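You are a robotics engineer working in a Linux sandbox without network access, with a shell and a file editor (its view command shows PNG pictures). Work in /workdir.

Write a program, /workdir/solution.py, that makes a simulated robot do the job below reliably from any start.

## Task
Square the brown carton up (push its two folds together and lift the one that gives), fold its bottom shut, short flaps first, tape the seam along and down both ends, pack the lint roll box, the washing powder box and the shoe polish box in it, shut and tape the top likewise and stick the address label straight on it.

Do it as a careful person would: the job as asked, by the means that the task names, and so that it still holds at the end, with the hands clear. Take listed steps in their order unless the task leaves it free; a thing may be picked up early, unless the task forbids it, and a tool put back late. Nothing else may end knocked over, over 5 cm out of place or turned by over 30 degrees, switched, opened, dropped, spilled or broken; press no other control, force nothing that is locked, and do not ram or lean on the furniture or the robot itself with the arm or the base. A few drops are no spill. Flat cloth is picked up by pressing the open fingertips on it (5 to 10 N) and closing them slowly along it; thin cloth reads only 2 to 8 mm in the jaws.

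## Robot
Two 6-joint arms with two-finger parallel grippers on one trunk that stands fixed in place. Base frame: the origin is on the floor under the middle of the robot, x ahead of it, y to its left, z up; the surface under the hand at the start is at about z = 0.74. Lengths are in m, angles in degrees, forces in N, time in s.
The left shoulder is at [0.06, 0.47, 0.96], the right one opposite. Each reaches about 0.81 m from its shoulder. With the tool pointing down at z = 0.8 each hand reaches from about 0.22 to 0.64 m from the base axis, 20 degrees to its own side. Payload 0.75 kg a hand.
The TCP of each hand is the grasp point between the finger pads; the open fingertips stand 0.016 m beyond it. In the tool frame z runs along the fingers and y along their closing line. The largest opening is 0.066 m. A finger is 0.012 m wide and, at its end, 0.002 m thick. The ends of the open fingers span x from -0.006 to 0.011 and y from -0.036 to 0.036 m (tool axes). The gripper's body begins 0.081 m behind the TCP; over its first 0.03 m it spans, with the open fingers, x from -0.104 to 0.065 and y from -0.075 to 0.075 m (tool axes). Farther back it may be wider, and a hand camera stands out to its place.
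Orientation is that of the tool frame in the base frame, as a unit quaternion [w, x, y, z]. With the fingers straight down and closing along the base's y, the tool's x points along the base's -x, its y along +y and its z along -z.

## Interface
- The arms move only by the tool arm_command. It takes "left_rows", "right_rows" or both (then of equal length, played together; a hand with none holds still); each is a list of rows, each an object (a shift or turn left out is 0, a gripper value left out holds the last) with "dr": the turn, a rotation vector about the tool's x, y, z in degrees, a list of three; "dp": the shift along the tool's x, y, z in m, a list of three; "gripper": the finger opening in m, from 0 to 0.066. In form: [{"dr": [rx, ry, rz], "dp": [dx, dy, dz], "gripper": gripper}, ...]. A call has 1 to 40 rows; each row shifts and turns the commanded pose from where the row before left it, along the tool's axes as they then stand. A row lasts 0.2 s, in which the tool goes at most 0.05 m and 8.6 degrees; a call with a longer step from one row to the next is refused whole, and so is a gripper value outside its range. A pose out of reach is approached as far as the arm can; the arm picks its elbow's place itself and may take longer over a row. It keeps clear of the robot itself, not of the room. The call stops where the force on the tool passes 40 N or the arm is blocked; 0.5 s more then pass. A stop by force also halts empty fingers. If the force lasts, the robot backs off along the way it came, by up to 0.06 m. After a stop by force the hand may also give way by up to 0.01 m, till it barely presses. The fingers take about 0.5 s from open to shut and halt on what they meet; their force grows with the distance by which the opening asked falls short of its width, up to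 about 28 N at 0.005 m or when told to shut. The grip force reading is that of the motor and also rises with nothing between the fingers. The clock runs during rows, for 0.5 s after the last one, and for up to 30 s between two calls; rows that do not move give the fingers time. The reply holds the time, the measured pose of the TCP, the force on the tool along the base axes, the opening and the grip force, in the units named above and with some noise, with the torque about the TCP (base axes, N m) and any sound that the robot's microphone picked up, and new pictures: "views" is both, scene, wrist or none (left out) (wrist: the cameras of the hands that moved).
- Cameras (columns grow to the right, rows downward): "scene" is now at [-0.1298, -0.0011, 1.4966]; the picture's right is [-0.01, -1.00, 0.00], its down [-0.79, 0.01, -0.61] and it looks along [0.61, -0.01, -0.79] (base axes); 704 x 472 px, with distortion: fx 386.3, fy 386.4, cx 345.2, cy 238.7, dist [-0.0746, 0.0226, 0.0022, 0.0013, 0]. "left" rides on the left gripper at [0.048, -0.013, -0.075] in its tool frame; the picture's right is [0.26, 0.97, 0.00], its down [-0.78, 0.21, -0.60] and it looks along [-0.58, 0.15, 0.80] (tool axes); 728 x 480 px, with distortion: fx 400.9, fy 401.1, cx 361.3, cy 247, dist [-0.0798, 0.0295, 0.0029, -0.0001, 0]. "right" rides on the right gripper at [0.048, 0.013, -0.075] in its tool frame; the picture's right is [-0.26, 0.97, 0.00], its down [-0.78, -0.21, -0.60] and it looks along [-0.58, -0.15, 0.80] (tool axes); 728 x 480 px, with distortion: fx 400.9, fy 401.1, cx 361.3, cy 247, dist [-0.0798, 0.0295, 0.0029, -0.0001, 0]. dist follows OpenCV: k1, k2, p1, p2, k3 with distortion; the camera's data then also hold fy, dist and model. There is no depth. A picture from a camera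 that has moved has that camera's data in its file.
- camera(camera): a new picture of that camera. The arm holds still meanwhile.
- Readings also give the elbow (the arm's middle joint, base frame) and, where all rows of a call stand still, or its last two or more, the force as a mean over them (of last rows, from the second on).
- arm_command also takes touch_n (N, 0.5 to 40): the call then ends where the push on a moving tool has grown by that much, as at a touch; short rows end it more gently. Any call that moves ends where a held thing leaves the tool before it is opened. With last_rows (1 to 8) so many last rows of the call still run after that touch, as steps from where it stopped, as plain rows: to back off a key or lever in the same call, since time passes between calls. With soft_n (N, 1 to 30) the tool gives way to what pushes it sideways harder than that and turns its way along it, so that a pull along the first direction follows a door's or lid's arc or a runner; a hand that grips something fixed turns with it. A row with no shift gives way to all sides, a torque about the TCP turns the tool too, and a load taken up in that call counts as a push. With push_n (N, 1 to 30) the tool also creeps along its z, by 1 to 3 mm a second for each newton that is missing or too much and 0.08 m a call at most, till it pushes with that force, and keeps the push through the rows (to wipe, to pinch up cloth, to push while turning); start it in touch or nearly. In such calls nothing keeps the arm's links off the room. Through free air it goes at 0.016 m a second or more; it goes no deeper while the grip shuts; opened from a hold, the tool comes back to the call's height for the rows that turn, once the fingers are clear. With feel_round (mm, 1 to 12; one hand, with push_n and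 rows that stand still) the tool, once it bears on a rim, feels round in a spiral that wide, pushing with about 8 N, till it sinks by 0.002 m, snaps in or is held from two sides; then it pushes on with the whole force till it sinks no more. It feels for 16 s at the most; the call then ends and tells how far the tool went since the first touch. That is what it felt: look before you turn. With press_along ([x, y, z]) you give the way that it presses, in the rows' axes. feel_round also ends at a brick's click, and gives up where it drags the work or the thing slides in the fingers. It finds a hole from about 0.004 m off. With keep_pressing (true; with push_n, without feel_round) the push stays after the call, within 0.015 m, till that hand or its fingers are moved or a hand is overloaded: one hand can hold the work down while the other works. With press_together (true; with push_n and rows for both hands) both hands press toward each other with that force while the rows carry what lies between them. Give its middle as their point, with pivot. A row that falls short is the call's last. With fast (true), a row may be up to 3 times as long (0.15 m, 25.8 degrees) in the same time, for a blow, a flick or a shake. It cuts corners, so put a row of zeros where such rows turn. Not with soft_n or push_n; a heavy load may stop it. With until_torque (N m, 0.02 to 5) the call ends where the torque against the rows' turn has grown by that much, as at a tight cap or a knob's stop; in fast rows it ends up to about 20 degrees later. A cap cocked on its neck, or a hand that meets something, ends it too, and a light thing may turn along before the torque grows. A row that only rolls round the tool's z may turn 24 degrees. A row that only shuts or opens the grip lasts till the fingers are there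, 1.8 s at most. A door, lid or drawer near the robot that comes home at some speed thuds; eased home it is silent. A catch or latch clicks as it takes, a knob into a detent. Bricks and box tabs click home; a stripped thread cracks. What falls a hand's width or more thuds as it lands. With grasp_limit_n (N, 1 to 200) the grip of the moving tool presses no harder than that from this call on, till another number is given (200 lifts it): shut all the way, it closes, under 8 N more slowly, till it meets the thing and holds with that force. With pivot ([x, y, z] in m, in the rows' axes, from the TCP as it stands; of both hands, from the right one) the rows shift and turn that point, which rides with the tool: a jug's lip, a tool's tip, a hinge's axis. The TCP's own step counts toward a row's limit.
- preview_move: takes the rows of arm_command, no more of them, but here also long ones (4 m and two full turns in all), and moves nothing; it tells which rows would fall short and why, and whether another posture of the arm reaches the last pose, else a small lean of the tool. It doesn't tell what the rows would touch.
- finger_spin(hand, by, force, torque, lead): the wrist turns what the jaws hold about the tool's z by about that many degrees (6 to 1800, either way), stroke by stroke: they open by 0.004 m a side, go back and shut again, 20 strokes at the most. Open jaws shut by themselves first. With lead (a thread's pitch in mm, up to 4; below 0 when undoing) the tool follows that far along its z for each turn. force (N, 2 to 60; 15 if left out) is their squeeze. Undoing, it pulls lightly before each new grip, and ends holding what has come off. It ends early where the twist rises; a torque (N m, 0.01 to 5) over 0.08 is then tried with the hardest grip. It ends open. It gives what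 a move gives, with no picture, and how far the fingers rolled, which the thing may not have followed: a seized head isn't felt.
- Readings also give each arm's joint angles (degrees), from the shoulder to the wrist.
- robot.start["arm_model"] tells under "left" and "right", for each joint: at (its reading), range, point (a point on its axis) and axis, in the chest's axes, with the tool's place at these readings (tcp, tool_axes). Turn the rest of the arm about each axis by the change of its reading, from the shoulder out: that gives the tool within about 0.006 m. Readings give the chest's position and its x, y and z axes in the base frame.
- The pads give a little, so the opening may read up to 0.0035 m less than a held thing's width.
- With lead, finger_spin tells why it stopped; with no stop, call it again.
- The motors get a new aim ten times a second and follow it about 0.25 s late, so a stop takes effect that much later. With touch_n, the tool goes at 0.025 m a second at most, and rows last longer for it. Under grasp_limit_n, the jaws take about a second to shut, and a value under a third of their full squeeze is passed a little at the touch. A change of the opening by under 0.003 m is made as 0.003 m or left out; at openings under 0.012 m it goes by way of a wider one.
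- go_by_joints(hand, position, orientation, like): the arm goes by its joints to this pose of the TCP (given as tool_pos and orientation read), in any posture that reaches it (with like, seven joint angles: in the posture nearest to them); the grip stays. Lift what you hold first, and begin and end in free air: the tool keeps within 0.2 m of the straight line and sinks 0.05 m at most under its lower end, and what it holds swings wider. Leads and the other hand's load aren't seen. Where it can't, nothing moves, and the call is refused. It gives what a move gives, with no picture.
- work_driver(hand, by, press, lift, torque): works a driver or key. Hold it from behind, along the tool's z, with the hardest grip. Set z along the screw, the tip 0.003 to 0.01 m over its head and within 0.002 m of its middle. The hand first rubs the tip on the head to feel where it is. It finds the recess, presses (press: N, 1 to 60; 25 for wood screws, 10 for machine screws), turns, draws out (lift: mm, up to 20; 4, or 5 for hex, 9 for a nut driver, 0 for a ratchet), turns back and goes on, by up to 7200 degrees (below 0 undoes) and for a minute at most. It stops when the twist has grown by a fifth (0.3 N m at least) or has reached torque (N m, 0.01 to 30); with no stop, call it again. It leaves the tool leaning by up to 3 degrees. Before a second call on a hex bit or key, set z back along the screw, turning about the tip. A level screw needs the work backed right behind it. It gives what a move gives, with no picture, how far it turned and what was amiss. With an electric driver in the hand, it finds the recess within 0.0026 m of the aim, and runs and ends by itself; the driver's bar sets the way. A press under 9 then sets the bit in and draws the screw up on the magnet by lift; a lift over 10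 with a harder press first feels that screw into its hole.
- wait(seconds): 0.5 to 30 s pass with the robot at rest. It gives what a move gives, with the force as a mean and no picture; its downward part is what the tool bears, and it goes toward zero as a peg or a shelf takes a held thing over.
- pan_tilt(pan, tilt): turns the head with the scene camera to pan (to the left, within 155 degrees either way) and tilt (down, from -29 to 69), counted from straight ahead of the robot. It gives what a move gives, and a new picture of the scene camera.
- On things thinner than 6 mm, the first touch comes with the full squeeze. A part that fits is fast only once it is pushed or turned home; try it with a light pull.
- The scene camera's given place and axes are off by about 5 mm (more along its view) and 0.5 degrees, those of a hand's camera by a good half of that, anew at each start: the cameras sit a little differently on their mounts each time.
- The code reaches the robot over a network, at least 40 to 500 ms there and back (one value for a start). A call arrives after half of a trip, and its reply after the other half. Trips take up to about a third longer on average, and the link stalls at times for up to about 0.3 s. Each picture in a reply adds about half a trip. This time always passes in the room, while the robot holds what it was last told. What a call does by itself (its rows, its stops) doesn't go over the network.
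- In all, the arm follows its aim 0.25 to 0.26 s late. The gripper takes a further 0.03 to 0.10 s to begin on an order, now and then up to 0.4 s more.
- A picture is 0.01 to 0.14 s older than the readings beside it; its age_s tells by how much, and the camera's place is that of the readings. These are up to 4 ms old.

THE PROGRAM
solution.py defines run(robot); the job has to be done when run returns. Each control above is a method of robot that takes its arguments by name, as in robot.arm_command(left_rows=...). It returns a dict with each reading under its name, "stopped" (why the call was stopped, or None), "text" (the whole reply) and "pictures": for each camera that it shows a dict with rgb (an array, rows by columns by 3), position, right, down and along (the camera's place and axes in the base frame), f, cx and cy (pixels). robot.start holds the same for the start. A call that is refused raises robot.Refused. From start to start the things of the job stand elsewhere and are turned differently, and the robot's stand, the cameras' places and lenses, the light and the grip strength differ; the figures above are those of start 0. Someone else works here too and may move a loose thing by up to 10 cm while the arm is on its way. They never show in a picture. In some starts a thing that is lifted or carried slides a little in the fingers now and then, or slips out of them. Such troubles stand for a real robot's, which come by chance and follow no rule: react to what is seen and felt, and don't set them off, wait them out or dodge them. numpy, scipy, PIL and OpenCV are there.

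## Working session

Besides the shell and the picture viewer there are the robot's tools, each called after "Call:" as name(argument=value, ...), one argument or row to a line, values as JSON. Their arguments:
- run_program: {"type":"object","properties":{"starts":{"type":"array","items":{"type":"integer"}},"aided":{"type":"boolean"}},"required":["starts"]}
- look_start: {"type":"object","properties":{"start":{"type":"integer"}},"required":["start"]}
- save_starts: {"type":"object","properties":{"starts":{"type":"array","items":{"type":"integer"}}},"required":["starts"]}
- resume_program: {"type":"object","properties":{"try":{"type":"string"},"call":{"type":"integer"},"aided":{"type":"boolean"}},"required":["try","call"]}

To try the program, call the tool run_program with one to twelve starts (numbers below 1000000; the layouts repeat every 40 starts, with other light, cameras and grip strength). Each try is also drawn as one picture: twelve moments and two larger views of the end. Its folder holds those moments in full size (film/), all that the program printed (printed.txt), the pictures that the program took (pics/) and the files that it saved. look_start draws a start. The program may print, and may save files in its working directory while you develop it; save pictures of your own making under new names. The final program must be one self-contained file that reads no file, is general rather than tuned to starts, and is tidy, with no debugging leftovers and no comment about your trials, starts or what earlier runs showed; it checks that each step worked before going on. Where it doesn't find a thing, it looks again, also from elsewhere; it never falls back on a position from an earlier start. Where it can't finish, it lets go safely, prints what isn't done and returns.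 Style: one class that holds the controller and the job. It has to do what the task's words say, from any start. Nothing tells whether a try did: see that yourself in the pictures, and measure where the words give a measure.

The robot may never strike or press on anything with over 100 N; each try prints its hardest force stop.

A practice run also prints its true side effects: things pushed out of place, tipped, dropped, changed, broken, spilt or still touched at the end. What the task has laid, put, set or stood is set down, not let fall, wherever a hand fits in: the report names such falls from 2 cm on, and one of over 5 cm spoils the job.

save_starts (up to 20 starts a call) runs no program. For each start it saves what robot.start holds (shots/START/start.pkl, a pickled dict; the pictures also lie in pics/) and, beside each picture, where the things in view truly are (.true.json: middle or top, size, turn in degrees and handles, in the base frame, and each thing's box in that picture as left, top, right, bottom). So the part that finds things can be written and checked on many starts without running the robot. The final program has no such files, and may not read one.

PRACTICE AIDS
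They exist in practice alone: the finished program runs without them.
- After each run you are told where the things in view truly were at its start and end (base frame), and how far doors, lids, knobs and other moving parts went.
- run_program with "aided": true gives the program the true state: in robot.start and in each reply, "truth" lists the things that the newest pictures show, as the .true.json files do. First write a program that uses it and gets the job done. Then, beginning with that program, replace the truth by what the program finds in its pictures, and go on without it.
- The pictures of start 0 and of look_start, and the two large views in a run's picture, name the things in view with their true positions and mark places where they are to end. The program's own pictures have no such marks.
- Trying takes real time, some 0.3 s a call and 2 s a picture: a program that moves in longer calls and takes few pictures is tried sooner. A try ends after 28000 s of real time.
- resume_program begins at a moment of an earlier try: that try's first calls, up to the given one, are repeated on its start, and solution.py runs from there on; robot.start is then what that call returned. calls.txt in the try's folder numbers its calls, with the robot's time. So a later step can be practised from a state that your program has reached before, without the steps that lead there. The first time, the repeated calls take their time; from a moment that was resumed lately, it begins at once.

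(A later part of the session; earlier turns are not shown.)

```bash
cd /workdir && cat src/h_flaps.py src/i_tape.py
```

```text
    # The standing carton. Its sides are the near and far end and the right and left long side.

    def stand(self, place, lower):
        """Notes where the carton stands with its upper flaps open; lower is the angle of the flaps beneath."""
        self.carton, self.lower = np.r_[place[:3], np.zeros(5)], lower
        self.height = TABLE + WALL + (0.001 if lower else FLAP)
        self.enclose()

    def enclose(self):
        axes = turn(Z, self.carton[2])
        points = np.concatenate(carton_model(self.height, self.lower)(self.carton)[0]) @ axes
        self.obstacles["carton"] = block(axes @ (points.min(0) + points.max(0)) / 2, self.carton[2], np.ptp(points, 0))

    def fit_carton(self, view, shift=NONE):
        model = carton_model(self.height, self.lower)
        place, quality = fit([view], model, self.carton + np.r_[shift, np.zeros(5)], (0.02, 0.02, 10, 12, 15, 15, 15, 15), "card")
        return place, quality * coverage(view, model(place)[0], "card")

    def carton_stayed(self, within=0.012):
        """Measures the carton past the arms; false if it is no longer where it was."""
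        place, quality = self.fit_carton(self.look())
        log("stayed", place, quality); self.say()
        stayed = quality > 0.14 and np.all(np.abs(place - self.carton)[:3] < vec(1, 1, 500) * within)
        if stayed:
            self.carton = place
        return stayed

    def find_carton(self):
        """Measures the carton with the arms out of the way, and searches for it if need be."""
        self.rest(*HANDS)
        for view in self.views():
            fits = [self.fit_carton(view)]
            if fits[0][1] < 0.22:
                model = carton_model(self.height, self.lower)
                shifts = itertools.product(np.linspace(-0.12, 0.12, 9), np.linspace(-0.12, 0.12, 9), range(-45, 46, 15))
                shifts = sorted(shifts, key=lambda shift: -coverage(view, model(self.carton + np.r_[shift, np.zeros(5)])[0], "card"))
                fits += [self.fit_carton(view, shift) for shift in shifts[:25]]
            place = best_fit(fits, 0.17)
            log("carton", place, fits[0][1], max(f[1] for f in fits)); self.say()
            if place is not None:
                self.carton = place
                return self.enclose()
        raise Failed("the carton is lost from sight")

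    def get_ready(self, plan, *openings):
        """Takes hands to the start of the paths that plan gives, and again if the carton has been moved meanwhile."""
        for _ in range(3):
            for (hand, path), opening in zip(plan().items(), itertools.cycle(openings)):
                self.approach(hand, path, opening)
            if self.carton_stayed():
                return plan()
            self.find_carton()
        raise Failed("the carton doesn't stay in its place")

    def rim(self):
        """The middle of the carton's upper face and the ways from there to its near end and to its right side."""
        return vec(*self.carton[:2], self.height + WALL + 0.001), heading(self.carton[2]), heading(self.carton[2] + 90 + self.carton[3])

    def at_ends(self, place, z, force=0.0, gap=0.0, pitch=40.0, roll=0.0):
        """Waypoints that hold the carton by its end walls: between the shut left fingers and the open right ones.

        Its place is given by x, y, heading and skew."""
        centre, along, normal = vec(*place[:2], z), heading(place[2]), heading(place[2] + place[3])
        left = frame(-heading(90 + 0.15 * (place[2] - 90)) * cos(pitch) - Z * sin(pitch), x=-Z)
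        right = frame(normal * cos(pitch) - Z * sin(pitch), x=-Z) @ turn(Z, roll)
        return {hand: at(centre - SIDE[hand] * (along * LONG + normal * gap), axes,
                         vec(0.0025 + 0.0085 * np.clip(pitch / 15, 0, 1) * np.sign(axes[2, 0]), 0, 0.016), SIDE[hand] * along * force)
                for hand, axes in zip(HANDS, (left, right))}

    def together(self, *stages, **options):
        return self.move({hand: [stage[hand] for stage in stages] for hand in HANDS}, **options)

    def take_carton(self, z, later, roll=0.0):
        """Squeezes the carton between both hands at height z, in postures that suit the later stages."""
        def plan():
            stages = [self.at_ends(self.carton, z + lift, gap=0.02, roll=roll) for lift in (0.03, 0)] + later
            return {hand: [stage[hand] for stage in stages] for hand in HANDS}

        self.get_ready(plan, 0, OPEN)
        self.together(self.at_ends(self.carton, z, gap=0.015, roll=roll))
        self.settle(*HANDS)
        self.together(*(self.at_ends(self.carton, z, force, roll=roll) for force in (0, SQUEEZE)), step=0.005, hold=1)

    def release_carton(self, place, z, roll=0.0):
        self.together(self.at_ends(place, z, roll=roll), self.at_ends(place, z, gap=0.02, roll=roll),
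                      self.at_ends(place, z + 0.04, gap=0.03, roll=roll), step=0.01)
        self.carton[:4] = place
        self.enclose()

    def at_short_flaps(self, place, lift=0.0):
        """Waypoints that pinch both upright short flaps; the place is the carton's x, y, heading and skew."""
        centre, along = vec(*place[:2], self.height + WALL + 0.05 + lift), heading(place[2])
        normal, right = heading(place[2] + place[3]), heading(place[2] + place[3] + 90)
        return {"left": at(centre + along * (LONG - 0.002) + normal * 0.012, frame(-normal * sin(18) - Z * cos(18), x=right), NONE),
                "right": at(centre - along * (LONG - 0.002), frame(-right * sin(12) - Z * cos(12), x=right), NONE)}

    def pinch(self, hand, path):
        self.go(hand, *path)
        self.settle(hand)
        self.set_grip(hand, 0)
        log("pinch", self.width(hand))

    def carry_carton(self, goal):
        """Carries the open carton to a goal by its short flaps and sets it square; the right hand keeps its hold."""
        def plan():
            stages = [self.at_short_flaps(*stage) for stage in ((self.carton, 0.06), (self.carton,), ((*goal, 0),), ((*goal, 0), 0.06))]
            return {hand: [stage[hand] for stage in stages] for hand in HANDS}

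        for hand, path in reversed(self.get_ready(plan, 0.05).items()):
            self.pinch(hand, path[:2])
        place = vec(*goal, 0 if self.lower else 2)
        self.together(self.at_short_flaps(self.carton, 0.006), self.at_short_flaps(place, 0.006), self.at_short_flaps(place),
                      step=0.008, angle=3, hold=1)
        self.carton[:4] = place
        self.peek()
        self.let_go("left", 0.05)
        self.enclose()

    def on_flap(self, side, angle, radius, offset=0.0, clear=0.0):
        """A point over a flap's outside, at a radius from its hinge; the offset goes to the left side or the near end."""
        middle, along, right = self.rim()
        out = (along, -along, right, -right)[side]
        hinge = middle + (out * (LONG - 0.002) - right * offset - 0.004 * Z if side < 2 else out * (SHORT - 0.002) + along * offset - 0.001 * Z)
        return hinge + radius * (Z * cos(angle) - out * sin(angle)) + clear * (out * cos(angle) + Z * sin(angle))

    def folding(self, flap):
        """Waypoints that fold a flap in. The finger's side bears down on its edge, so the carton doesn't slide."""
        way, offset, end = ((180, 0.01, 62), (-40, 0.04, 85), (-80, -0.01, 88), (130, 0.03, 80))[flap]
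        way, start = heading(self.carton[2] + way), np.clip(self.carton[4 + flap], -25, 45)
        path = [at(self.on_flap(flap, angle, FLAP, offset), sloping(way, np.interp(angle, (-25, 0, 20, 60, 88), (-22, 0, 3, 18, 36))),
                   vec(0.014, 0, -0.004), -(3, 4.5)[flap > 1] / sin(max(angle, 35)) * Z) for angle in np.linspace(start, end, 7)]
        return [shifted(path[0], 0.04 * Z), shifted(path[0], 0.012 * Z), shifted(path[0], NONE), *path]

    def fold(self, hand, flap):
        """Creases a flap, which then springs half way back."""
        self.approach(hand, self.folding(flap), 0)
        assert self.carton_stayed(0.03)
        path = self.folding(flap)
        self.go(hand, *path[:2])
        self.settle(hand)
        self.go(hand, *path[2:6], step=0.006); self.peek()
        self.go(hand, *path[6:], step=0.006, hold=1); self.peek()
        self.go(hand, *(shifted(path[-k], lift * Z) for k, lift in ((2, -0.005), (3, 0), (4, 0.005), (4, 0.03))), step=0.01); self.peek()
        self.carton[4 + flap] = 40

    def lift_off(self, hand, height=0.07):
        back = -unit(self.aim[hand][1][:, 2] * (1, 1, 0))
        self.go(hand, shifted(self.aim[hand], 0.02 * Z + 0.003 * back), shifted(self.aim[hand], height * Z + 0.03 * back), step=0.012)

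    def pressing(self, flap, axes, tip, radius, offset, end, force):
        """Waypoints on which a fingertip presses a creased flap down to an angle."""
        path = [at(self.on_flap(flap, angle, radius, offset, 0.002), axes, tip, -force * np.interp(angle, (50, 90), (0, 1)) * Z)
                for angle in np.linspace(45, end, 5)]
        return [shifted(path[0], 0.055 * Z), *path]

    def hold_down(self, hand, flap):
        """Keeps the near or the right flap shut with the fingertips."""
        assert self.carton_stayed(0.03)
        way, pitch, *press = (180, 35, 0.042, 0.03, 100, 6) if flap == NEAR else (-65, 58, 0.05, -0.035, 90, 11)
        path = self.pressing(flap, sloping(heading(self.carton[2] + way), pitch), vec(0.011, 0, 0.016), *press)
        self.go(hand, path[0])
        self.settle(hand)
        self.go(hand, *path[1:], step=0.008, hold=1); self.peek()
        self.carton[4 + flap] = press[2]

    def crease_far_flap(self):
        """Pinches the far flap against its wall, so that it stays in."""
        def plan():
            middle, along, right = self.rim()
            axes = frame(-right * sin(12) - Z * cos(12), x=right)
            inner = vec(0.0025, np.sign(axes[:, 1] @ along) * 0.034, 0.015)
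            return self.pressing(FAR, axes, inner, 0.05, 0.005, 135, 4) + [at(self.on_flap(FAR, 180, 0.042, 0.005), axes)]

        self.approach("right", plan(), OPEN)
        assert self.carton_stayed(0.03)
        path = plan()
        self.go("right", path[0])
        self.settle("right")
        self.go("right", *path[1:], step=0.006); self.peek()
        self.set_grip("right", 0, 10); self.peek()
        self.set_grip("right", OPEN)
        self.go("right", *(shifted(waypoint, NONE) for waypoint in path[-2::-1]), step=0.012); self.peek()
        self.carton[4 + FAR] = 98

    def straddling(self):
        """Waypoints that press the left flap shut too, with a fingertip of the left hand on each long flap."""
        middle, along, right = self.rim()
        holds = [at(middle + 0.065 * along, sloping(heading(self.carton[2] + way), pitch), vec(0.011, 0, 0.016), -14 * Z)
                 for way, pitch in ((185, 58), (195, 58), (195, 35))]
        return self.easiest("left", [[shifted(hold, z * Z - t * right) for z, t in ((0.09, 0.014), (0.04, 0.014), (0.02, 0.004), (0, 0))]
                                     + [hold] for hold in holds])

    def fold_flaps(self):
        """Folds the upper flaps in, the short ones first; the left hand ends holding them shut."""
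        self.fold("left", NEAR)
        self.hold_down("left", NEAR)
        self.let_go("right", away=0.055 * Z)
        self.fold("right", FAR)
        self.crease_far_flap(); self.mark("far")
        self.fold("right", RIGHT)
        self.hold_down("right", RIGHT)
        self.lift_off("left", 0.11); self.mark("right")
        self.shut_left_flap()

    def shut_left_flap(self):
        self.fold("left", LEFT)
        self.approach("left", self.straddling(), OPEN)
        assert self.carton_stayed(0.03)
        path = self.straddling()
        self.go("left", path[0])
        self.settle("left")
        self.go("left", *path[1:], step=0.008, hold=1); self.peek()
        self.lift_off("right")
        self.carton[4:] = 90
        self.enclose()

    # Taping

    def gun_path(self, place, slip=0.0):
        """Waypoints that take the lying gun by its handle and raise it about its nose, so that it swings down in the jaws."""
        nose = vec(*place[:2], TABLE + 0.029) + turn(Z, place[2]) @ (GRIP + 0.215 * X)

        def raised(angle, side, yaw, slew):
            axes = turn(Z, place[2] + slew * angle / 56)
            return at(nose + axes @ vec(-cos(angle), 0, sin(angle)) * (0.215 - slip), axes @ turn(Z, yaw)
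                      @ turn(X, side * (1 - angle / 56)) @ turn(Y, 15 - 0.35 * angle) @ DOWN @ turn(Z, 180), NONE)

        arcs = [[raised(angle, *(way * vec(*choice))) for angle in (0, 14, 28, 42, 56)]
                for choice in ((0, 0, 0), (0, 0, 12), (3, 2, 14), (6, 3, 16)) for way in (1, -1)]
        back = -0.04 * heading(place[2])
        return self.easiest("right", [[shifted(arc[0], 0.08 * Z), *arc, shifted(arc[-1], 0.12 * Z + back)] for arc in arcs], 0.3)

    def hold_gun(self, pose):
        self.gun = vec(*pose)
        origin, axes = gun_in_hand(self.gun)
        self.held["right"], self.payload["right"] = placed(GUN_SPHERES, (origin, axes)), (4.0, origin + axes @ vec(0.02, -0.01, 0))

    def dangling(self, pitch):
        """The waypoint at which the gun hangs beside the carton, in line with the seam."""
        return at(vec(0.45, -0.45, 1.1), sloping(heading(self.carton[2] - 90), pitch), NONE)

    def measure_gun(self):
        """Finds how the gun sits in the jaws; false if it isn't there."""
        place, axes, _ = self.pose("right")

        def model(p):
            origin, turned = gun_in_hand(p)
            return gun_shape(place + axes @ origin, axes @ turned)

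        views = [self.look(head=(-15, 45)), self.look("left")]
        views[1]["arms"][0] = self.spheres("left", self.joints("left"), OPEN + 0.02)
        pose, quality = max((fit(views, model, (self.gun[0] + swing, 0, 0, self.gun[3], 0), (5, 3, 3, 0.008, 0.003), "gun")
                             for swing in (0, -8, 8)), key=lambda found: found[1])
        log("gun", pose, quality); self.gun_truth()
        if quality > 0.2:
            self.hold_gun(pose)
        return quality > 0.2

    def take_gun(self):
        self.approach("right", self.gun_path(self.things["gun"]), 0.055)
        assert self.refine("gun", "right", "scene")
        path = self.gun_path(self.things["gun"])
        self.go("right", shifted(path[1], 0.04 * Z))
        self.settle("right")
        self.pinch("right", path[1:2])
        self.forget("gun")
        self.hold_gun((15, 0, 0, 0, 0))
        self.go("right", *path[2:], step=0.015)
        self.approach("right", [self.dangling(90), self.dangling(-12)])

    def aim_gun(self):
        """Lets the gun swing in the eased jaws to where the arm can lead it along the whole seam, and brings it to the far end."""
        pitch = 54
        for _ in range(3):
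            self.go("right", self.dangling(55))
            self.set_grip("right", 0, 16)
            for tilt in (-12, pitch, 40):
                self.go("right", self.dangling(tilt), angle=3, hold=2)
            self.set_grip("right", 0)
            self.hold_gun((53, 0, 0, -0.014, 0))
            self.go("right", shifted(self.rolling(-0.16, 0.035, 0), -0.03 * self.rim()[2]), hold=2)
            assert self.measure_gun()
            if abs(self.gun[0] - 53) < 7:
                return
            pitch += np.clip(self.gun[0] - 53, -12, 12)
        raise Failed("the gun doesn't swing into line")

    def put_gun_back(self, place):
        path = self.gun_path(place, self.gun[3])[::-1]
        self.go("right", self.dangling(40), self.dangling(90))
        self.hold_gun((22, *self.gun[1:]))
        self.approach("right", path); self.peek(head=(-25, 45)); self.gun_truth()
        self.go("right", *path[1:-1], step=0.012, hold=1); self.peek('red tape gun')
        self.let_go("right", 0.055, 0.09 * Z)
        self.note("gun", place)

    def rolling(self, s, z, lean, push=0.0, press=0.0):
        """The waypoint with the roller's axis at s along the seam and z over it, and the gun leaning back.

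        A push along the seam turns the gun a little in the jaws."""
        middle, along, right = self.rim()
        origin, axes = gun_in_hand(self.gun + vec(0, np.clip(np.interp(lean, (0, 20), (2, 0)) - 1.5 * push, -8, 8), 0, 0, 0))
        return at(middle + s * along + z * Z, frame(heading(self.carton[2] + 90), x=along * sin(lean) - Z * cos(lean)) @ axes.T,
                  origin + axes @ ROLLER, push * along - press * Z)

    def roll(self, *stages):
        """Runs the roller through stages; true if tape was heard to come off the roll."""
        self.heard.clear()
        self.go("right", *(self.rolling(*stage) for stage in stages), step=0.008, angle=3, hold=1)
        self.shoot("scene"); log(stages[-1]); self.gun_truth()
        return "rip" in "".join(self.heard)

    def roller_lead(self):
        """How far the roller has run ahead of its aim, as it does when it loses what it bears on."""
        origin, axes = gun_in_hand(self.gun)
        roller = origin + axes @ ROLLER
        lead = self.point("right", roller) - self.aim["right"][0] - self.aim["right"][1] @ roller
        log("lead", lead @ self.rim()[1], lead[2])
        return lead

    def steadying(self):
        """Waypoints on which the left hand holds the carton down beside the seam."""
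        middle, along, right = self.rim()
        hold = at(middle + 0.04 * along - 0.055 * right, sloping(heading(self.carton[2] + 124), 42), vec(0.011, 0, 0.016), -19 * Z)
        return [shifted(hold, 0.04 * Z), shifted(hold, NONE), hold]

    def lay_tape(self):
        """Lays one strip up the far end, along the seam and down the near end, and cuts it."""
        end, top, tail = LONG + ROLLER_RADIUS, ROLLER_RADIUS - 0.001, -0.052
        assert self.carton_stayed(0.03)
        self.roll((-0.16, 0.03, 15))
        self.measure_gun()
        self.roll((-0.16, tail, 18))
        self.settle("right")
        for push in (4.8, 6.3, 7.8):
            if self.roll((-end - 0.005, tail, 18), (-end, tail, 18, push), (-end, -0.016, 18, push)):
                break
        else:
            raise Failed("the tape doesn't take on the far end")
        self.roll((-end, -0.008, 18, push - 1))
        for z in (0.006, 0.014, 0.022, 0.03):
            self.roll((-end, z, 18, 3.2))
            if self.roller_lead() @ self.rim()[1] > 0.015:
                break
        self.roll((-0.1, z + 0.006, 18), (-0.094, top, 18, 0.5, 8))
        self.measure_gun()
        self.roll((-0.035, top, 18, 0.5, 8.5)); self.roller_lead(); self.mark("half")
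        self.measure_gun()
        self.lift_off("left", 0.04)
        path = self.steadying()
        self.approach("left", path, 0)
        self.go("left", *path[1:], step=0.008)
        self.roll((0, top, 4, 0.5, 8.5), (0.04, top, -13, 0.5, 8), (0.08, top, -33, 0.5, 7), (0.105, top, -45, 0.5, 6.5)); self.mark("edge")
        for s in end + np.arange(-1, 4) * 0.008:
            self.roll((s, top, -46, 0, 6))
            if self.roller_lead()[2] < -0.013:
                break
        self.roll((s + 0.014, -0.008, -50), (s + 0.014, -0.024, -56))
        self.roll((end, -0.018, -56, -4.8)); self.roller_lead()
        self.roll((end, tail - 0.004, -56, -4.8)); self.roller_lead()
        self.roll((end + 0.05, tail, -32))
        self.go("right", *(self.rolling(*stage) for stage in ((end + 0.05, 0.04, -32), (0, 0.07, 0), (-0.17, 0.04, 5))))
        self.lift_off("left")
```

```bash
cd /workdir && cat src/a_head.py src/c_things.py
```

```text
"""Erects, packs, tapes and labels a carton with two soft six-joint arms and three cameras."""
import itertools

import cv2
import numpy as np
from scipy import optimize, sparse
import scipy.sparse.linalg
from scipy.spatial.transform import Rotation

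X, Y, Z = np.eye(3)
NONE = np.zeros(3)
HANDS = ("left", "right")
SIDE = {"left": -1, "right": 1}
OTHER = {"left": "right", "right": "left"}
TABLE = 0.742
PLATFORM = np.array([[-0.4, -0.7, 0.833], [0.19, -0.7, 0.833], [0.19, 0.7, 0.833], [-0.4, 0.7, 0.833]])

# The joints: range, stiffness (N m a degree), lag by friction (degrees) and sag under the arm's weight (degrees a N m).
LIMITS = np.array([[-175, 175], [-104, 70], [2, 178], [-175, 175], [-105, 126], [-175, 175]], float)
STIFFNESS = np.array([1.25, 4.6, 4.0, 1.0, 1.6, 0.2])
FRICTION = np.array([0.15, 0.66, 0.42, 0.18, 0.24, 0.19])
SAG = np.array([0.0, 0.13, 0.115, 0.95, 0.45, 1.0])
UPPER_ARM, FOREARM, WRIST = np.array([0.06, 0.0, 0.3]), 0.3, 0.1998
OPEN = 0.066
DOWN = np.diag([-1.0, 1.0, -1.0])
TIP = np.array([0.0025, 0.0, 0.015])
FOLD_TIP = {"left": np.array([0.0025, -0.002, 0.016]), "right": np.array([0.0025, -0.016, 0.016])}
FOLD_OPENING = {"left": 0.0, "right": 0.032}
REST = np.array([-10.0, -20.0, 105.0, 0.0, 85.0, 0.0])
SURVEY = np.array([[-7, 30, 63, 29, 110, -61], [58, 24, 70, -51, 63, -114], [79, -45, 154, -102, 31, -116],
                   [78, -18, 119, 153, -79, -157], [42, 35, 37, 11, 71, 128], [-40, -40, 145, 75, 90, 70],
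                   [-29, -28, 150, -129, -88, 126], [40, -10, 105, 0, 85, 10]], float)


class Failed(Exception):
    """A step of the job could not be done."""


def vec(*values):
    return np.array(values, float)


def sin(degrees):
    return np.sin(np.radians(degrees))


def cos(degrees):
    return np.cos(np.radians(degrees))


def unit(v):
    return np.asarray(v, float) / np.linalg.norm(v)


def wrap(degrees, period=360):
    return (degrees + period / 2) % period - period / 2


def heading(degrees):
    return vec(cos(degrees), sin(degrees), 0)


def azimuth(v):
    return np.degrees(np.arctan2(v[1], v[0]))


def turn(axis, degrees):
    """The rotation about a unit axis."""
    k = np.array([[0, -axis[2], axis[1]], [axis[2], 0, -axis[0]], [-axis[1], axis[0], 0]])
    return np.eye(3) + sin(degrees) * k + (1 - cos(degrees)) * k @ k


def to_vector(rotation):
    return Rotation.from_matrix(rotation).as_rotvec(degrees=True)


def from_vector(degrees):
    angle = np.linalg.norm(degrees)
    return turn(degrees / angle, angle) if angle > 1e-9 else np.eye(3)


def frame(z, x=None, y=None):
    """Axes with this z, and x or y as near to the given one as can be."""
    z = unit(z)
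    x = unit(np.cross(y, z) if x is None else x - z * (x @ z))
    return np.c_[x, np.cross(z, x), z]


def sloping(way, pitch):
    """Tool axes that point along a level way and down by the pitch, with the hand's camera beneath."""
    return frame(way * cos(pitch) - Z * sin(pitch), x=-way * sin(pitch) - Z * cos(pitch))


def at(point, axes, tool_point=TIP, force=NONE):
    """The waypoint that brings a point of the tool to a place, where it exerts a force."""
    return point - axes @ tool_point, axes, np.r_[force, np.cross(axes @ tool_point, force)]


def shifted(waypoint, shift):
    """The waypoint moved, without its force."""
    return at(waypoint[0] + shift, waypoint[1], NONE)


def loaded(waypoint, force, tool_point=TIP):
    """The waypoint with a further force."""
    return waypoint[0], waypoint[1], waypoint[2] + at(NONE, waypoint[1], tool_point, force)[2]


def between(a, b, share):
    return (a[0] + (b[0] - a[0]) * share, a[1] @ from_vector(to_vector(a[1].T @ b[1]) * share),
            a[2] + (b[2] - a[2]) * share)


def steps(a, b, step, angle):
    return max(1, int(np.ceil(max(np.linalg.norm(b[0] - a[0]) / step,
                                  np.linalg.norm(to_vector(a[1].T @ b[1])) / angle) - 1e-6)))


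def shoulder(hand):
    return vec(0.06, -0.47 * SIDE[hand], 0.96)


def forward(hand, q):
    """The TCP, the tool's axes, the elbow and the wrist at these joint angles."""
    s = SIDE[hand]
    axes = turn(Z, s * q[0]) @ turn(Y, q[1])
    elbow = shoulder(hand) + axes @ UPPER_ARM
    axes = axes @ turn(Y, q[2])
    wrist = elbow + axes[:, 2] * FOREARM
    axes = axes @ turn(Z, s * q[3]) @ turn(Y, q[4]) @ turn(Z, s * q[5])
    return wrist + axes[:, 2] * WRIST, axes, elbow, wrist


def inverse(hand, waypoint):
    """The joint angles for a pose, with the wrist bent either way; none if it is out of reach."""
    s, upper = SIDE[hand], np.linalg.norm(UPPER_ARM)
    w = waypoint[0] - waypoint[1][:, 2] * WRIST - shoulder(hand)
    d = np.linalg.norm(w)
    if not 0.1 < d < upper + FOREARM - 0.008:
        return []
    slope = np.degrees(np.arctan2(np.hypot(w[0], w[1]), w[2]))
    lift = slope - np.degrees(np.arccos((upper**2 + d * d - FOREARM**2) / (2 * upper * d))
                              + np.arctan2(UPPER_ARM[0], UPPER_ARM[2]))
    pitch = slope + np.degrees(np.arccos((FOREARM**2 + d * d - upper**2) / (2 * FOREARM * d)))
    m = (turn(Z, azimuth(w)) @ turn(Y, pitch)).T @ waypoint[1]
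    bend = np.degrees(np.arccos(np.clip(m[2, 2], -1, 1)))
    return [vec(s * azimuth(w), lift, pitch - lift, s * azimuth(k * m[:, 2]), k * bend,
                s * azimuth((-k * m[2, 0], k * m[2, 1]))) for k in (1, -1)]


def nearest(hand, waypoint, like):
    found = [like + wrap(q - like) for q in inverse(hand, waypoint)]
    return min(found, key=lambda q: np.abs(q - like).sum()) if found else None


def margin(q):
    return min((q - LIMITS[:, 0]).min(), (LIMITS[:, 1] - q).min())


def jacobian(hand, q):
    """The TCP's shift and turn for a turn of each joint (radians)."""
    s = SIDE[hand]
    tcp, axes, elbow, wrist = forward(hand, q)
    base = turn(Z, s * q[0])
    fore = base @ turn(Y, q[1] + q[2])
    turns = np.array([s * Z, base[:, 1], base[:, 1], s * fore[:, 2], (fore @ turn(Z, s * q[3]))[:, 1], s * axes[:, 2]])
    places = np.array([shoulder(hand), shoulder(hand), elbow, wrist, wrist, wrist])
    return np.c_[np.cross(turns, tcp - places), turns].T


def own_weight(hand, q):
    """The torque with which each joint holds the arm up."""
    tcp, axes, elbow, wrist = forward(hand, q)
    torque = np.zeros(6)
    for weight, centre, joints in ((7.8, (shoulder(hand) + elbow) / 2, 2), (8.8, (elbow + wrist) / 2, 3),
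                                   (8.3, wrist + axes @ vec(-0.012, 0, 0.085), 6)):
        torque[:joints] += (jacobian(hand, q).T @ np.r_[weight * Z, np.cross(centre - tcp, weight * Z)])[:joints]
    return torque


def project(view, points):
    """The pixels (column, row) of points; those outside the lens's field land far off the picture."""
    local = (np.asarray(points) - view["place"]) @ view["axes"]
    depth = np.maximum(local[..., 2], 1e-3)
    x, y = np.clip(local[..., 0] / depth, -2, 2), np.clip(local[..., 1] / depth, -2, 2)
    k1, k2, p1, p2, k3 = view["dist"]
    r2 = x * x + y * y
    gain = 1 + r2 * (k1 + r2 * (k2 + r2 * k3))
    return np.stack([view["f"] * (x * gain + 2 * p1 * x * y + p2 * (r2 + 2 * x * x)) + view["cx"],
                     view["fy"] * (y * gain + p1 * (r2 + 2 * y * y) + 2 * p2 * x * y) + view["cy"]], -1)


def undistort(view, pixels):
    """The rays through pixels in the camera's axes, with z = 1."""
    lens = np.array([[view["f"], 0, view["cx"]], [0, view["fy"], view["cy"]], [0, 0, 1.0]])
    flat = cv2.undistortPoints(np.asarray(pixels, float).reshape(-1, 1, 2), lens, np.asarray(view["dist"], float))
    return np.c_[flat.reshape(-1, 2), np.ones(len(flat))]


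def on_level(view, pixels, z):
    rays = undistort(view, pixels) @ view["axes"].T
    return view["place"] + rays * ((z - view["place"][2]) / np.minimum(rays[:, 2], -1e-3))[:, None]


def corrected(shot, error):
    """A picture with its camera's true pose, given six joint offsets and the mount's shift and turn."""
    place, axes = shot["place"], shot["axes"]
    if shot["camera"] in HANDS:
        read, true = forward(shot["camera"], shot["q"]), forward(shot["camera"], shot["q"] + error[:6])
        change = true[1] @ read[1].T
        place, axes = true[0] + change @ (place - read[0]), change @ axes
    return {**shot, "place": place + axes @ error[6:9], "axes": axes @ from_vector(error[9:])}


def feature_tracks(shots):
    """Points seen in three pictures or more, each as a list of (picture, ray in its camera's axes)."""
    sift, found = cv2.SIFT_create(1500, contrastThreshold=0.02), []
    for shot in shots:
        zoom = 2 if shot["camera"] == "scene" else 1
        grey = cv2.resize(cv2.cvtColor(shot["rgb"], cv2.COLOR_RGB2GRAY), None, fx=zoom, fy=zoom,
                          interpolation=cv2.INTER_CUBIC)
        lit = (cv2.blur(grey, (15, 15)) > 0.35 * np.percentile(grey, 85)).astype(np.uint8)
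        keys, marks = sift.detectAndCompute(grey, cv2.erode(lit, np.ones((9, 9), np.uint8)))
        pixels = (np.array([k.pt for k in keys] or [(0, 0)]) + 0.5) / zoom - 0.5
        found.append((marks, undistort(shot, pixels), on_level(shot, pixels, TABLE + 0.03)))
    parent = {}

    def root(node):
        while parent.setdefault(node, node) != node:
            node = parent[node]
        return node

    for i, j in itertools.combinations(range(len(shots)), 2):
        if shots[i]["camera"] == shots[j]["camera"] == "scene" or min(len(found[i][1]), len(found[j][1])) < 12:
            continue
        pairs = np.array([(a.queryIdx, a.trainIdx) for a, b in cv2.BFMatcher().knnMatch(found[i][0], found[j][0], 2)
                          if a.distance < 0.75 * b.distance], int).reshape(-1, 2)
        pairs = pairs[np.linalg.norm(found[i][2][pairs[:, 0]] - found[j][2][pairs[:, 1]], axis=1) < 0.25]
        if len(pairs) >= 12:
            good = cv2.findEssentialMat(found[i][1][pairs[:, 0], :2], found[j][1][pairs[:, 1], :2], np.eye(3),
                                        cv2.RANSAC, 0.999, 0.003)[1]
            if good is not None and np.count_nonzero(good) >= 10:
                for a, b in pairs[good.ravel() > 0]:
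                    parent[root((i, a))] = root((j, b))
    groups = {}
    for node in list(parent):
        groups.setdefault(root(node), []).append(node)
    return [[(i, found[i][1][k]) for i, k in group] for group in groups.values()
            if len({i for i, _ in group}) == len(group) >= 3]


def meeting_point(places, directions):
    across = np.eye(3) - directions[:, :, None] * directions[:, None, :] / (directions**2).sum(1)[:, None, None]
    return np.linalg.solve(across.sum(0) + 1e-9 * np.eye(3), np.einsum("nij,nj->i", across, places))


def adjust_bundle(shots):
    """The errors of the arms and camera mounts that make the pictures agree, and each camera's count of good points."""
    cameras, tracks, points = HANDS + ("scene",), [], []
    for track in feature_tracks(shots):
        point = meeting_point(np.array([shots[i]["place"] for i, _ in track]),
                              np.array([shots[i]["axes"] @ ray for i, ray in track]))
        if 0.2 < point[0] < 1.0 and 0.66 < point[2] < 1.05:
            tracks.append(track)
            points.append(point)
    if len(tracks) < 50:
        raise Failed("the cameras see too little to be calibrated")
    seen_in = np.array([i for track in tracks for i, _ in track])
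    which = np.array([n for n, track in enumerate(tracks) for _ in track])
    rays = np.array([ray[:2] for track in tracks for _, ray in track])
    owner = np.array([cameras.index(shot["camera"]) for shot in shots])
    spread = np.outer((1, 1, 2), (0.6, 0.4, 0.4, 2, 2, 1.5, 0.0025, 0.0025, 0.0035, 0.2, 0.2, 0.2))
    prior = np.r_[(0.7 / spread.ravel())**2, np.full(3 * len(points), 10.0)]
    columns = np.repeat(np.c_[owner[seen_in, None] * 12 + np.arange(12), 36 + which[:, None] * 3 + np.arange(3)], 2, 0)
    errors, points = np.zeros((3, 12)), np.array(points)

    def misfit(error, point):
        views = [corrected(shot, error[k]) for shot, k in zip(shots, owner)]
        local = np.einsum("nji,nj->ni", np.array([v["axes"] for v in views])[seen_in],
                          point[which] - np.array([v["place"] for v in views])[seen_in])
        return (local[:, :2] / local[:, 2:] - rays) * 400

    for tolerance in np.maximum(25 * 0.75**np.arange(20), 0.7):
        miss = misfit(errors, points)
        weight = 1 / np.sqrt(1 + (miss**2).sum(1, keepdims=True) / tolerance**2)
        slopes = [misfit(errors + 1e-5 * e, points) for e in np.eye(12)]
        slopes += [misfit(errors, points + 1e-5 * e) for e in np.eye(3)]
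        slopes = np.stack([(s - miss) * weight / 1e-5 for s in slopes], -1)
        system = sparse.csr_matrix((slopes.ravel(), (np.repeat(np.arange(miss.size), 15), columns.ravel())),
                                   shape=(miss.size, len(prior)))
        change = sparse.linalg.spsolve((system.T @ system + sparse.diags(prior)).tocsc(),
                                       system.T @ (miss * weight).ravel()
                                       + prior * np.r_[errors.ravel(), np.zeros(points.size)])
        errors, points = errors - change[:36].reshape(3, 12), points - change[36:].reshape(-1, 3)
    good = np.linalg.norm(misfit(errors, points), axis=1) < 1.2
    return dict(zip(cameras, errors)), np.bincount(owner[seen_in][good], minlength=3)


def block(centre, yaw, size):
    """An upright box as an obstacle: its middle, axes and half size."""
    return np.array(centre, float), turn(Z, yaw), np.array(size, float) / 2


def on_table(place, size, offset=(0, 0)):
    """A block on the table; place is x, y and heading, and the offset goes along and across that heading."""
    return block(vec(*place[:2], TABLE + size[2] / 2) + turn(Z, place[2]) @ vec(*offset[:2], 0), place[2], size)


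def gap_to(spheres, box):
    """The least distance of spheres (rows of x, y, z, radius) from a box."""
    out = np.abs((spheres[:, :3] - box[0]) @ box[1]) - box[2]
    return (np.linalg.norm(np.maximum(out, 0), axis=1) + np.minimum(out.max(1), 0) - spheres[:, 3]).min()


def footprint(box):
    """Points round the sides of an upright box, as spheres 5 mm over the table."""
    corners = box[0] + np.array([(-1, -1, 0), (1, -1, 0), (1, 1, 0), (-1, 1, 0)]) * box[2] @ box[1].T
    ring = np.linspace(corners, np.roll(corners, -1, 0), 8, endpoint=False).reshape(-1, 3)
    return np.c_[ring[:, :2], np.full((len(ring), 2), (TABLE + 0.005, 0))]


def clearance(things, zones):
    """The least distance over the table between small blocks and larger ones."""
    points = np.concatenate([footprint(thing) for thing in things])
    return min((gap_to(points, zone) for zone in zones), default=1.0)


def gap_between(a, b):
    return (np.linalg.norm(a[:, None, :3] - b[None, :, :3], axis=2) - a[:, 3:] - b[:, 3]).min()


def hand_spheres(opening):
    """The fingers (first ten rows), rail, cameras and wrist as spheres in the tool's axes."""
    finger = ((0.0025, 0.001, 0.010, 0.005), (0.002, 0.002, -0.004, 0.009), (0, 0.004, -0.02, 0.014),
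              (0, 0.006, -0.04, 0.02), (0, 0.008, -0.062, 0.025))
    return np.array([(x, s * (opening / 2 + y), z, r) for x, y, z, r in finger for s in (-1, 1)]
                    + [(x, y, -0.097, 0.017) for x in (-0.012, 0.012) for y in np.linspace(-0.06, 0.06, 5)]
                    + [(0.046, -0.01, -0.094, 0.018), (0.046, 0.01, -0.094, 0.018), (-0.055, 0, -0.12, 0.028),
                       (-0.086, 0, -0.118, 0.028), (0, 0, -0.135, 0.04), (0, 0, -0.17, 0.035), (0, 0, -0.2, 0.04)])


def placed(spheres, pose):
    return np.c_[pose[0] + spheres[:, :3] @ pose[1].T, spheres[:, 3]]


def rod(a, b, radius, count):
    return np.c_[np.linspace(a, b, count), np.full(count, radius)]


# The things: sizes in m. The gun's axes are x toward its nose, y to the side that trails, z toward its hub.
GOODS = {"lint roll box": ("green", vec(0.105, 0.047, 0.047)), "washing powder box": ("blue", vec(0.085, 0.052, 0.04)),
         "shoe polish box": ("red", vec(0.08, 0.045, 0.036))}
LONG, SHORT, WALL, FLAP = 0.1135, 0.0785, 0.051, 0.075
NEAR, FAR, RIGHT, LEFT = range(4)
SQUEEZE = 8
FLAT = vec(0.372, 0.25)
LABEL, LABEL_HEIGHT = vec(0.114, 0.076), 0.075
ROLL, ROLLER, HANDLE = vec(0.0325, 0.01, 0.001), vec(0.141, -0.051, 0.001), vec(-0.091, -0.017, 0.002)
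GRIP, ROLLER_RADIUS = vec(-0.07, -0.018, -0.001), 0.0125
GUN_SPHERES = np.r_[[(*(ROLL + 0.03 * heading(a)), 0.027) for a in range(0, 360, 45)],
                    rod(ROLLER - 0.018 * Z, ROLLER + 0.018 * Z, 0.014, 3), rod((-0.15, -0.017, 0), (0.11, -0.03, 0), 0.016, 8)]
SHAPES = {"gun": (((0.13, 0.024, 0.044), HANDLE), ((0.106, 0.06, 0.06), ROLL), ((0.06, 0.106, 0.06), ROLL),
                  ((0.085, 0.085, 0.06), ROLL), ((0.08, 0.06, 0.056), (0.115, -0.035))),
          "label": (((0.145, 0.12, 0.076), (0.0145, 0)),), "flat": (((*FLAT, 0.011), NONE),),
          **{name: ((size, NONE),) for name, (_, size) in GOODS.items()}}

# Where both arms reach the carton best: x, y and the heading of its seam, for standing it up, shutting and packing it.
STANDING, PACKING = vec(0.34, -0.08, 95), vec(0.335, 0.0, 90)
SHUTTING = np.linspace((0.39, -0.14, 136), (0.385, -0.08, 141.5), 7)


def blocks(name, place):
    return [on_table(place, size, offset) for size, offset in SHAPES[name]]


def box_model(size):
    def model(p):
        faces = cuboid(vec(p[0], p[1], TABLE + size[2] / 2), turn(Z, p[2]), size / 2)
        return faces, rims(faces)
    return model


def flat_model(p):
    """The flat carton from above: p is its middle and the heading toward its left fold."""
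    along, across, centre = heading(p[2]), heading(p[2] - 90), vec(p[0], p[1], TABLE + 0.011)
    faces = [quad(centre + along * s + across * t, along * length, across * width)
             for s, length in ((0.111, 0.075), (-0.075, 0.111)) for t, width in ((-0.088, 0.037), (0, 0.051), (0.088, 0.037))]
    return faces, rims(faces)


def tube_model(p):
    """The opened carton on its side: p is the middle of its lower wall, its heading and the angle at its left fold."""
    along, across = heading(p[2]), heading(p[2] - 90)
    long, short = along * 0.112, (Z * sin(p[3]) - along * cos(p[3])) * 0.0765
    centre = vec(p[0], p[1], TABLE + 0.003) + short
    faces = [quad(centre + s * out + across * t, side, across * width) for out, side in ((short, long), (long, short))
             for s in (-1, 1) for t, width in ((-0.088, 0.037), (0, 0.051), (0.088, 0.037))]
    return faces, rims(faces)


def label_model(p):
    """The label on its feeder: p is its middle and the heading from its free end to its other."""
    face = quad(vec(p[0], p[1], TABLE + LABEL_HEIGHT), heading(p[2]) * LABEL[0] / 2, heading(p[2] + 90) * LABEL[1] / 2)
    return [face], rims([face])


def gun_shape(origin, axes):
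    top, bottom = disc(ROLL + 0.0235 * Z, np.eye(3), 0.053), disc(ROLL - 0.0235 * Z, np.eye(3), 0.053)
    handle = cuboid(HANDLE, np.eye(3), (0.063, 0.0105, 0.013))
    tape = [np.array([a - 0.0235 * Z, b - 0.0235 * Z, b + 0.0235 * Z, a + 0.0235 * Z])
            for a, b in ((vec(0.076, 0.04, 0.001), vec(0.124, -0.059, 0.001)),
                         (vec(0.124, -0.059, 0.001), ROLLER + vec(0.008, -0.012, 0)))]
    faces = [top, bottom] + handle + tape + [np.array([top[i - 1], top[i], bottom[i], bottom[i - 1]]) for i in range(16)]
    edges = np.r_[rims([top, bottom, disc(ROLL + 0.0235 * Z, np.eye(3), 0.037)] + handle),
                  [face[pair] for face in tape for pair in ([0, 1], [2, 3])]]
    return [origin + face @ axes.T for face in faces], origin + edges @ axes.T


def gun_model(p):
    return gun_shape(vec(p[0], p[1], TABLE + 0.029), turn(Z, p[2]))


def gun_in_hand(p):
    """The gun's origin and axes in the tool's: p is its swing, lean and twist in the jaws and its slip along x and z."""
    axes = (turn(Z, p[1]) @ turn(X, p[2]) @ turn(Y, p[0] - 90) @ DOWN @ turn(Z, 180)).T
    return -axes @ (GRIP + vec(p[3], 0, p[4])), axes


def carton_faces(centre, along, across, up, upper, lower):
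    """The walls and flaps. Flap angles go by side: ahead along, back along, ahead across, back across."""
    faces = []
    for k, (out, edge, hinge) in enumerate(((along * LONG, across * SHORT, WALL - 0.003),
                                            (-along * LONG, across * SHORT, WALL - 0.003),
                                            (across * SHORT, along * LONG, WALL), (-across * SHORT, along * LONG, WALL))):
        inward = unit(np.cross(up, edge))
        inward *= -np.sign(inward @ out)
        faces.append(quad(centre + out, edge, up * hinge))
        for way, angle in ((up, upper[k]), (-up, lower[k])):
            flap = (way * cos(angle) + inward * sin(angle)) * (FLAP + 0.003 * sin(angle)**2) / 2
            faces.append(quad(centre + out + way * hinge + flap, edge * (0.96 if k < 2 else 0.995), flap))
    return faces


def carton_model(height, lower):
    """The standing carton: p is its middle, heading, skew and the angles of its upper flaps."""
    def model(p):
        faces = carton_faces(vec(p[0], p[1], height), heading(p[2]), heading(p[2] + 90 + p[3]), Z, p[4:], [lower] * 4)
        return faces, rims(faces)
    return model


MODELS = {"gun": (gun_model, "gun", 0.2), "label": (label_model, "white", 0.3), "flat": (flat_model, "card", 0.12),
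          **{name: (box_model(size), colour, 0.35) for name, (colour, size) in GOODS.items()}}
```

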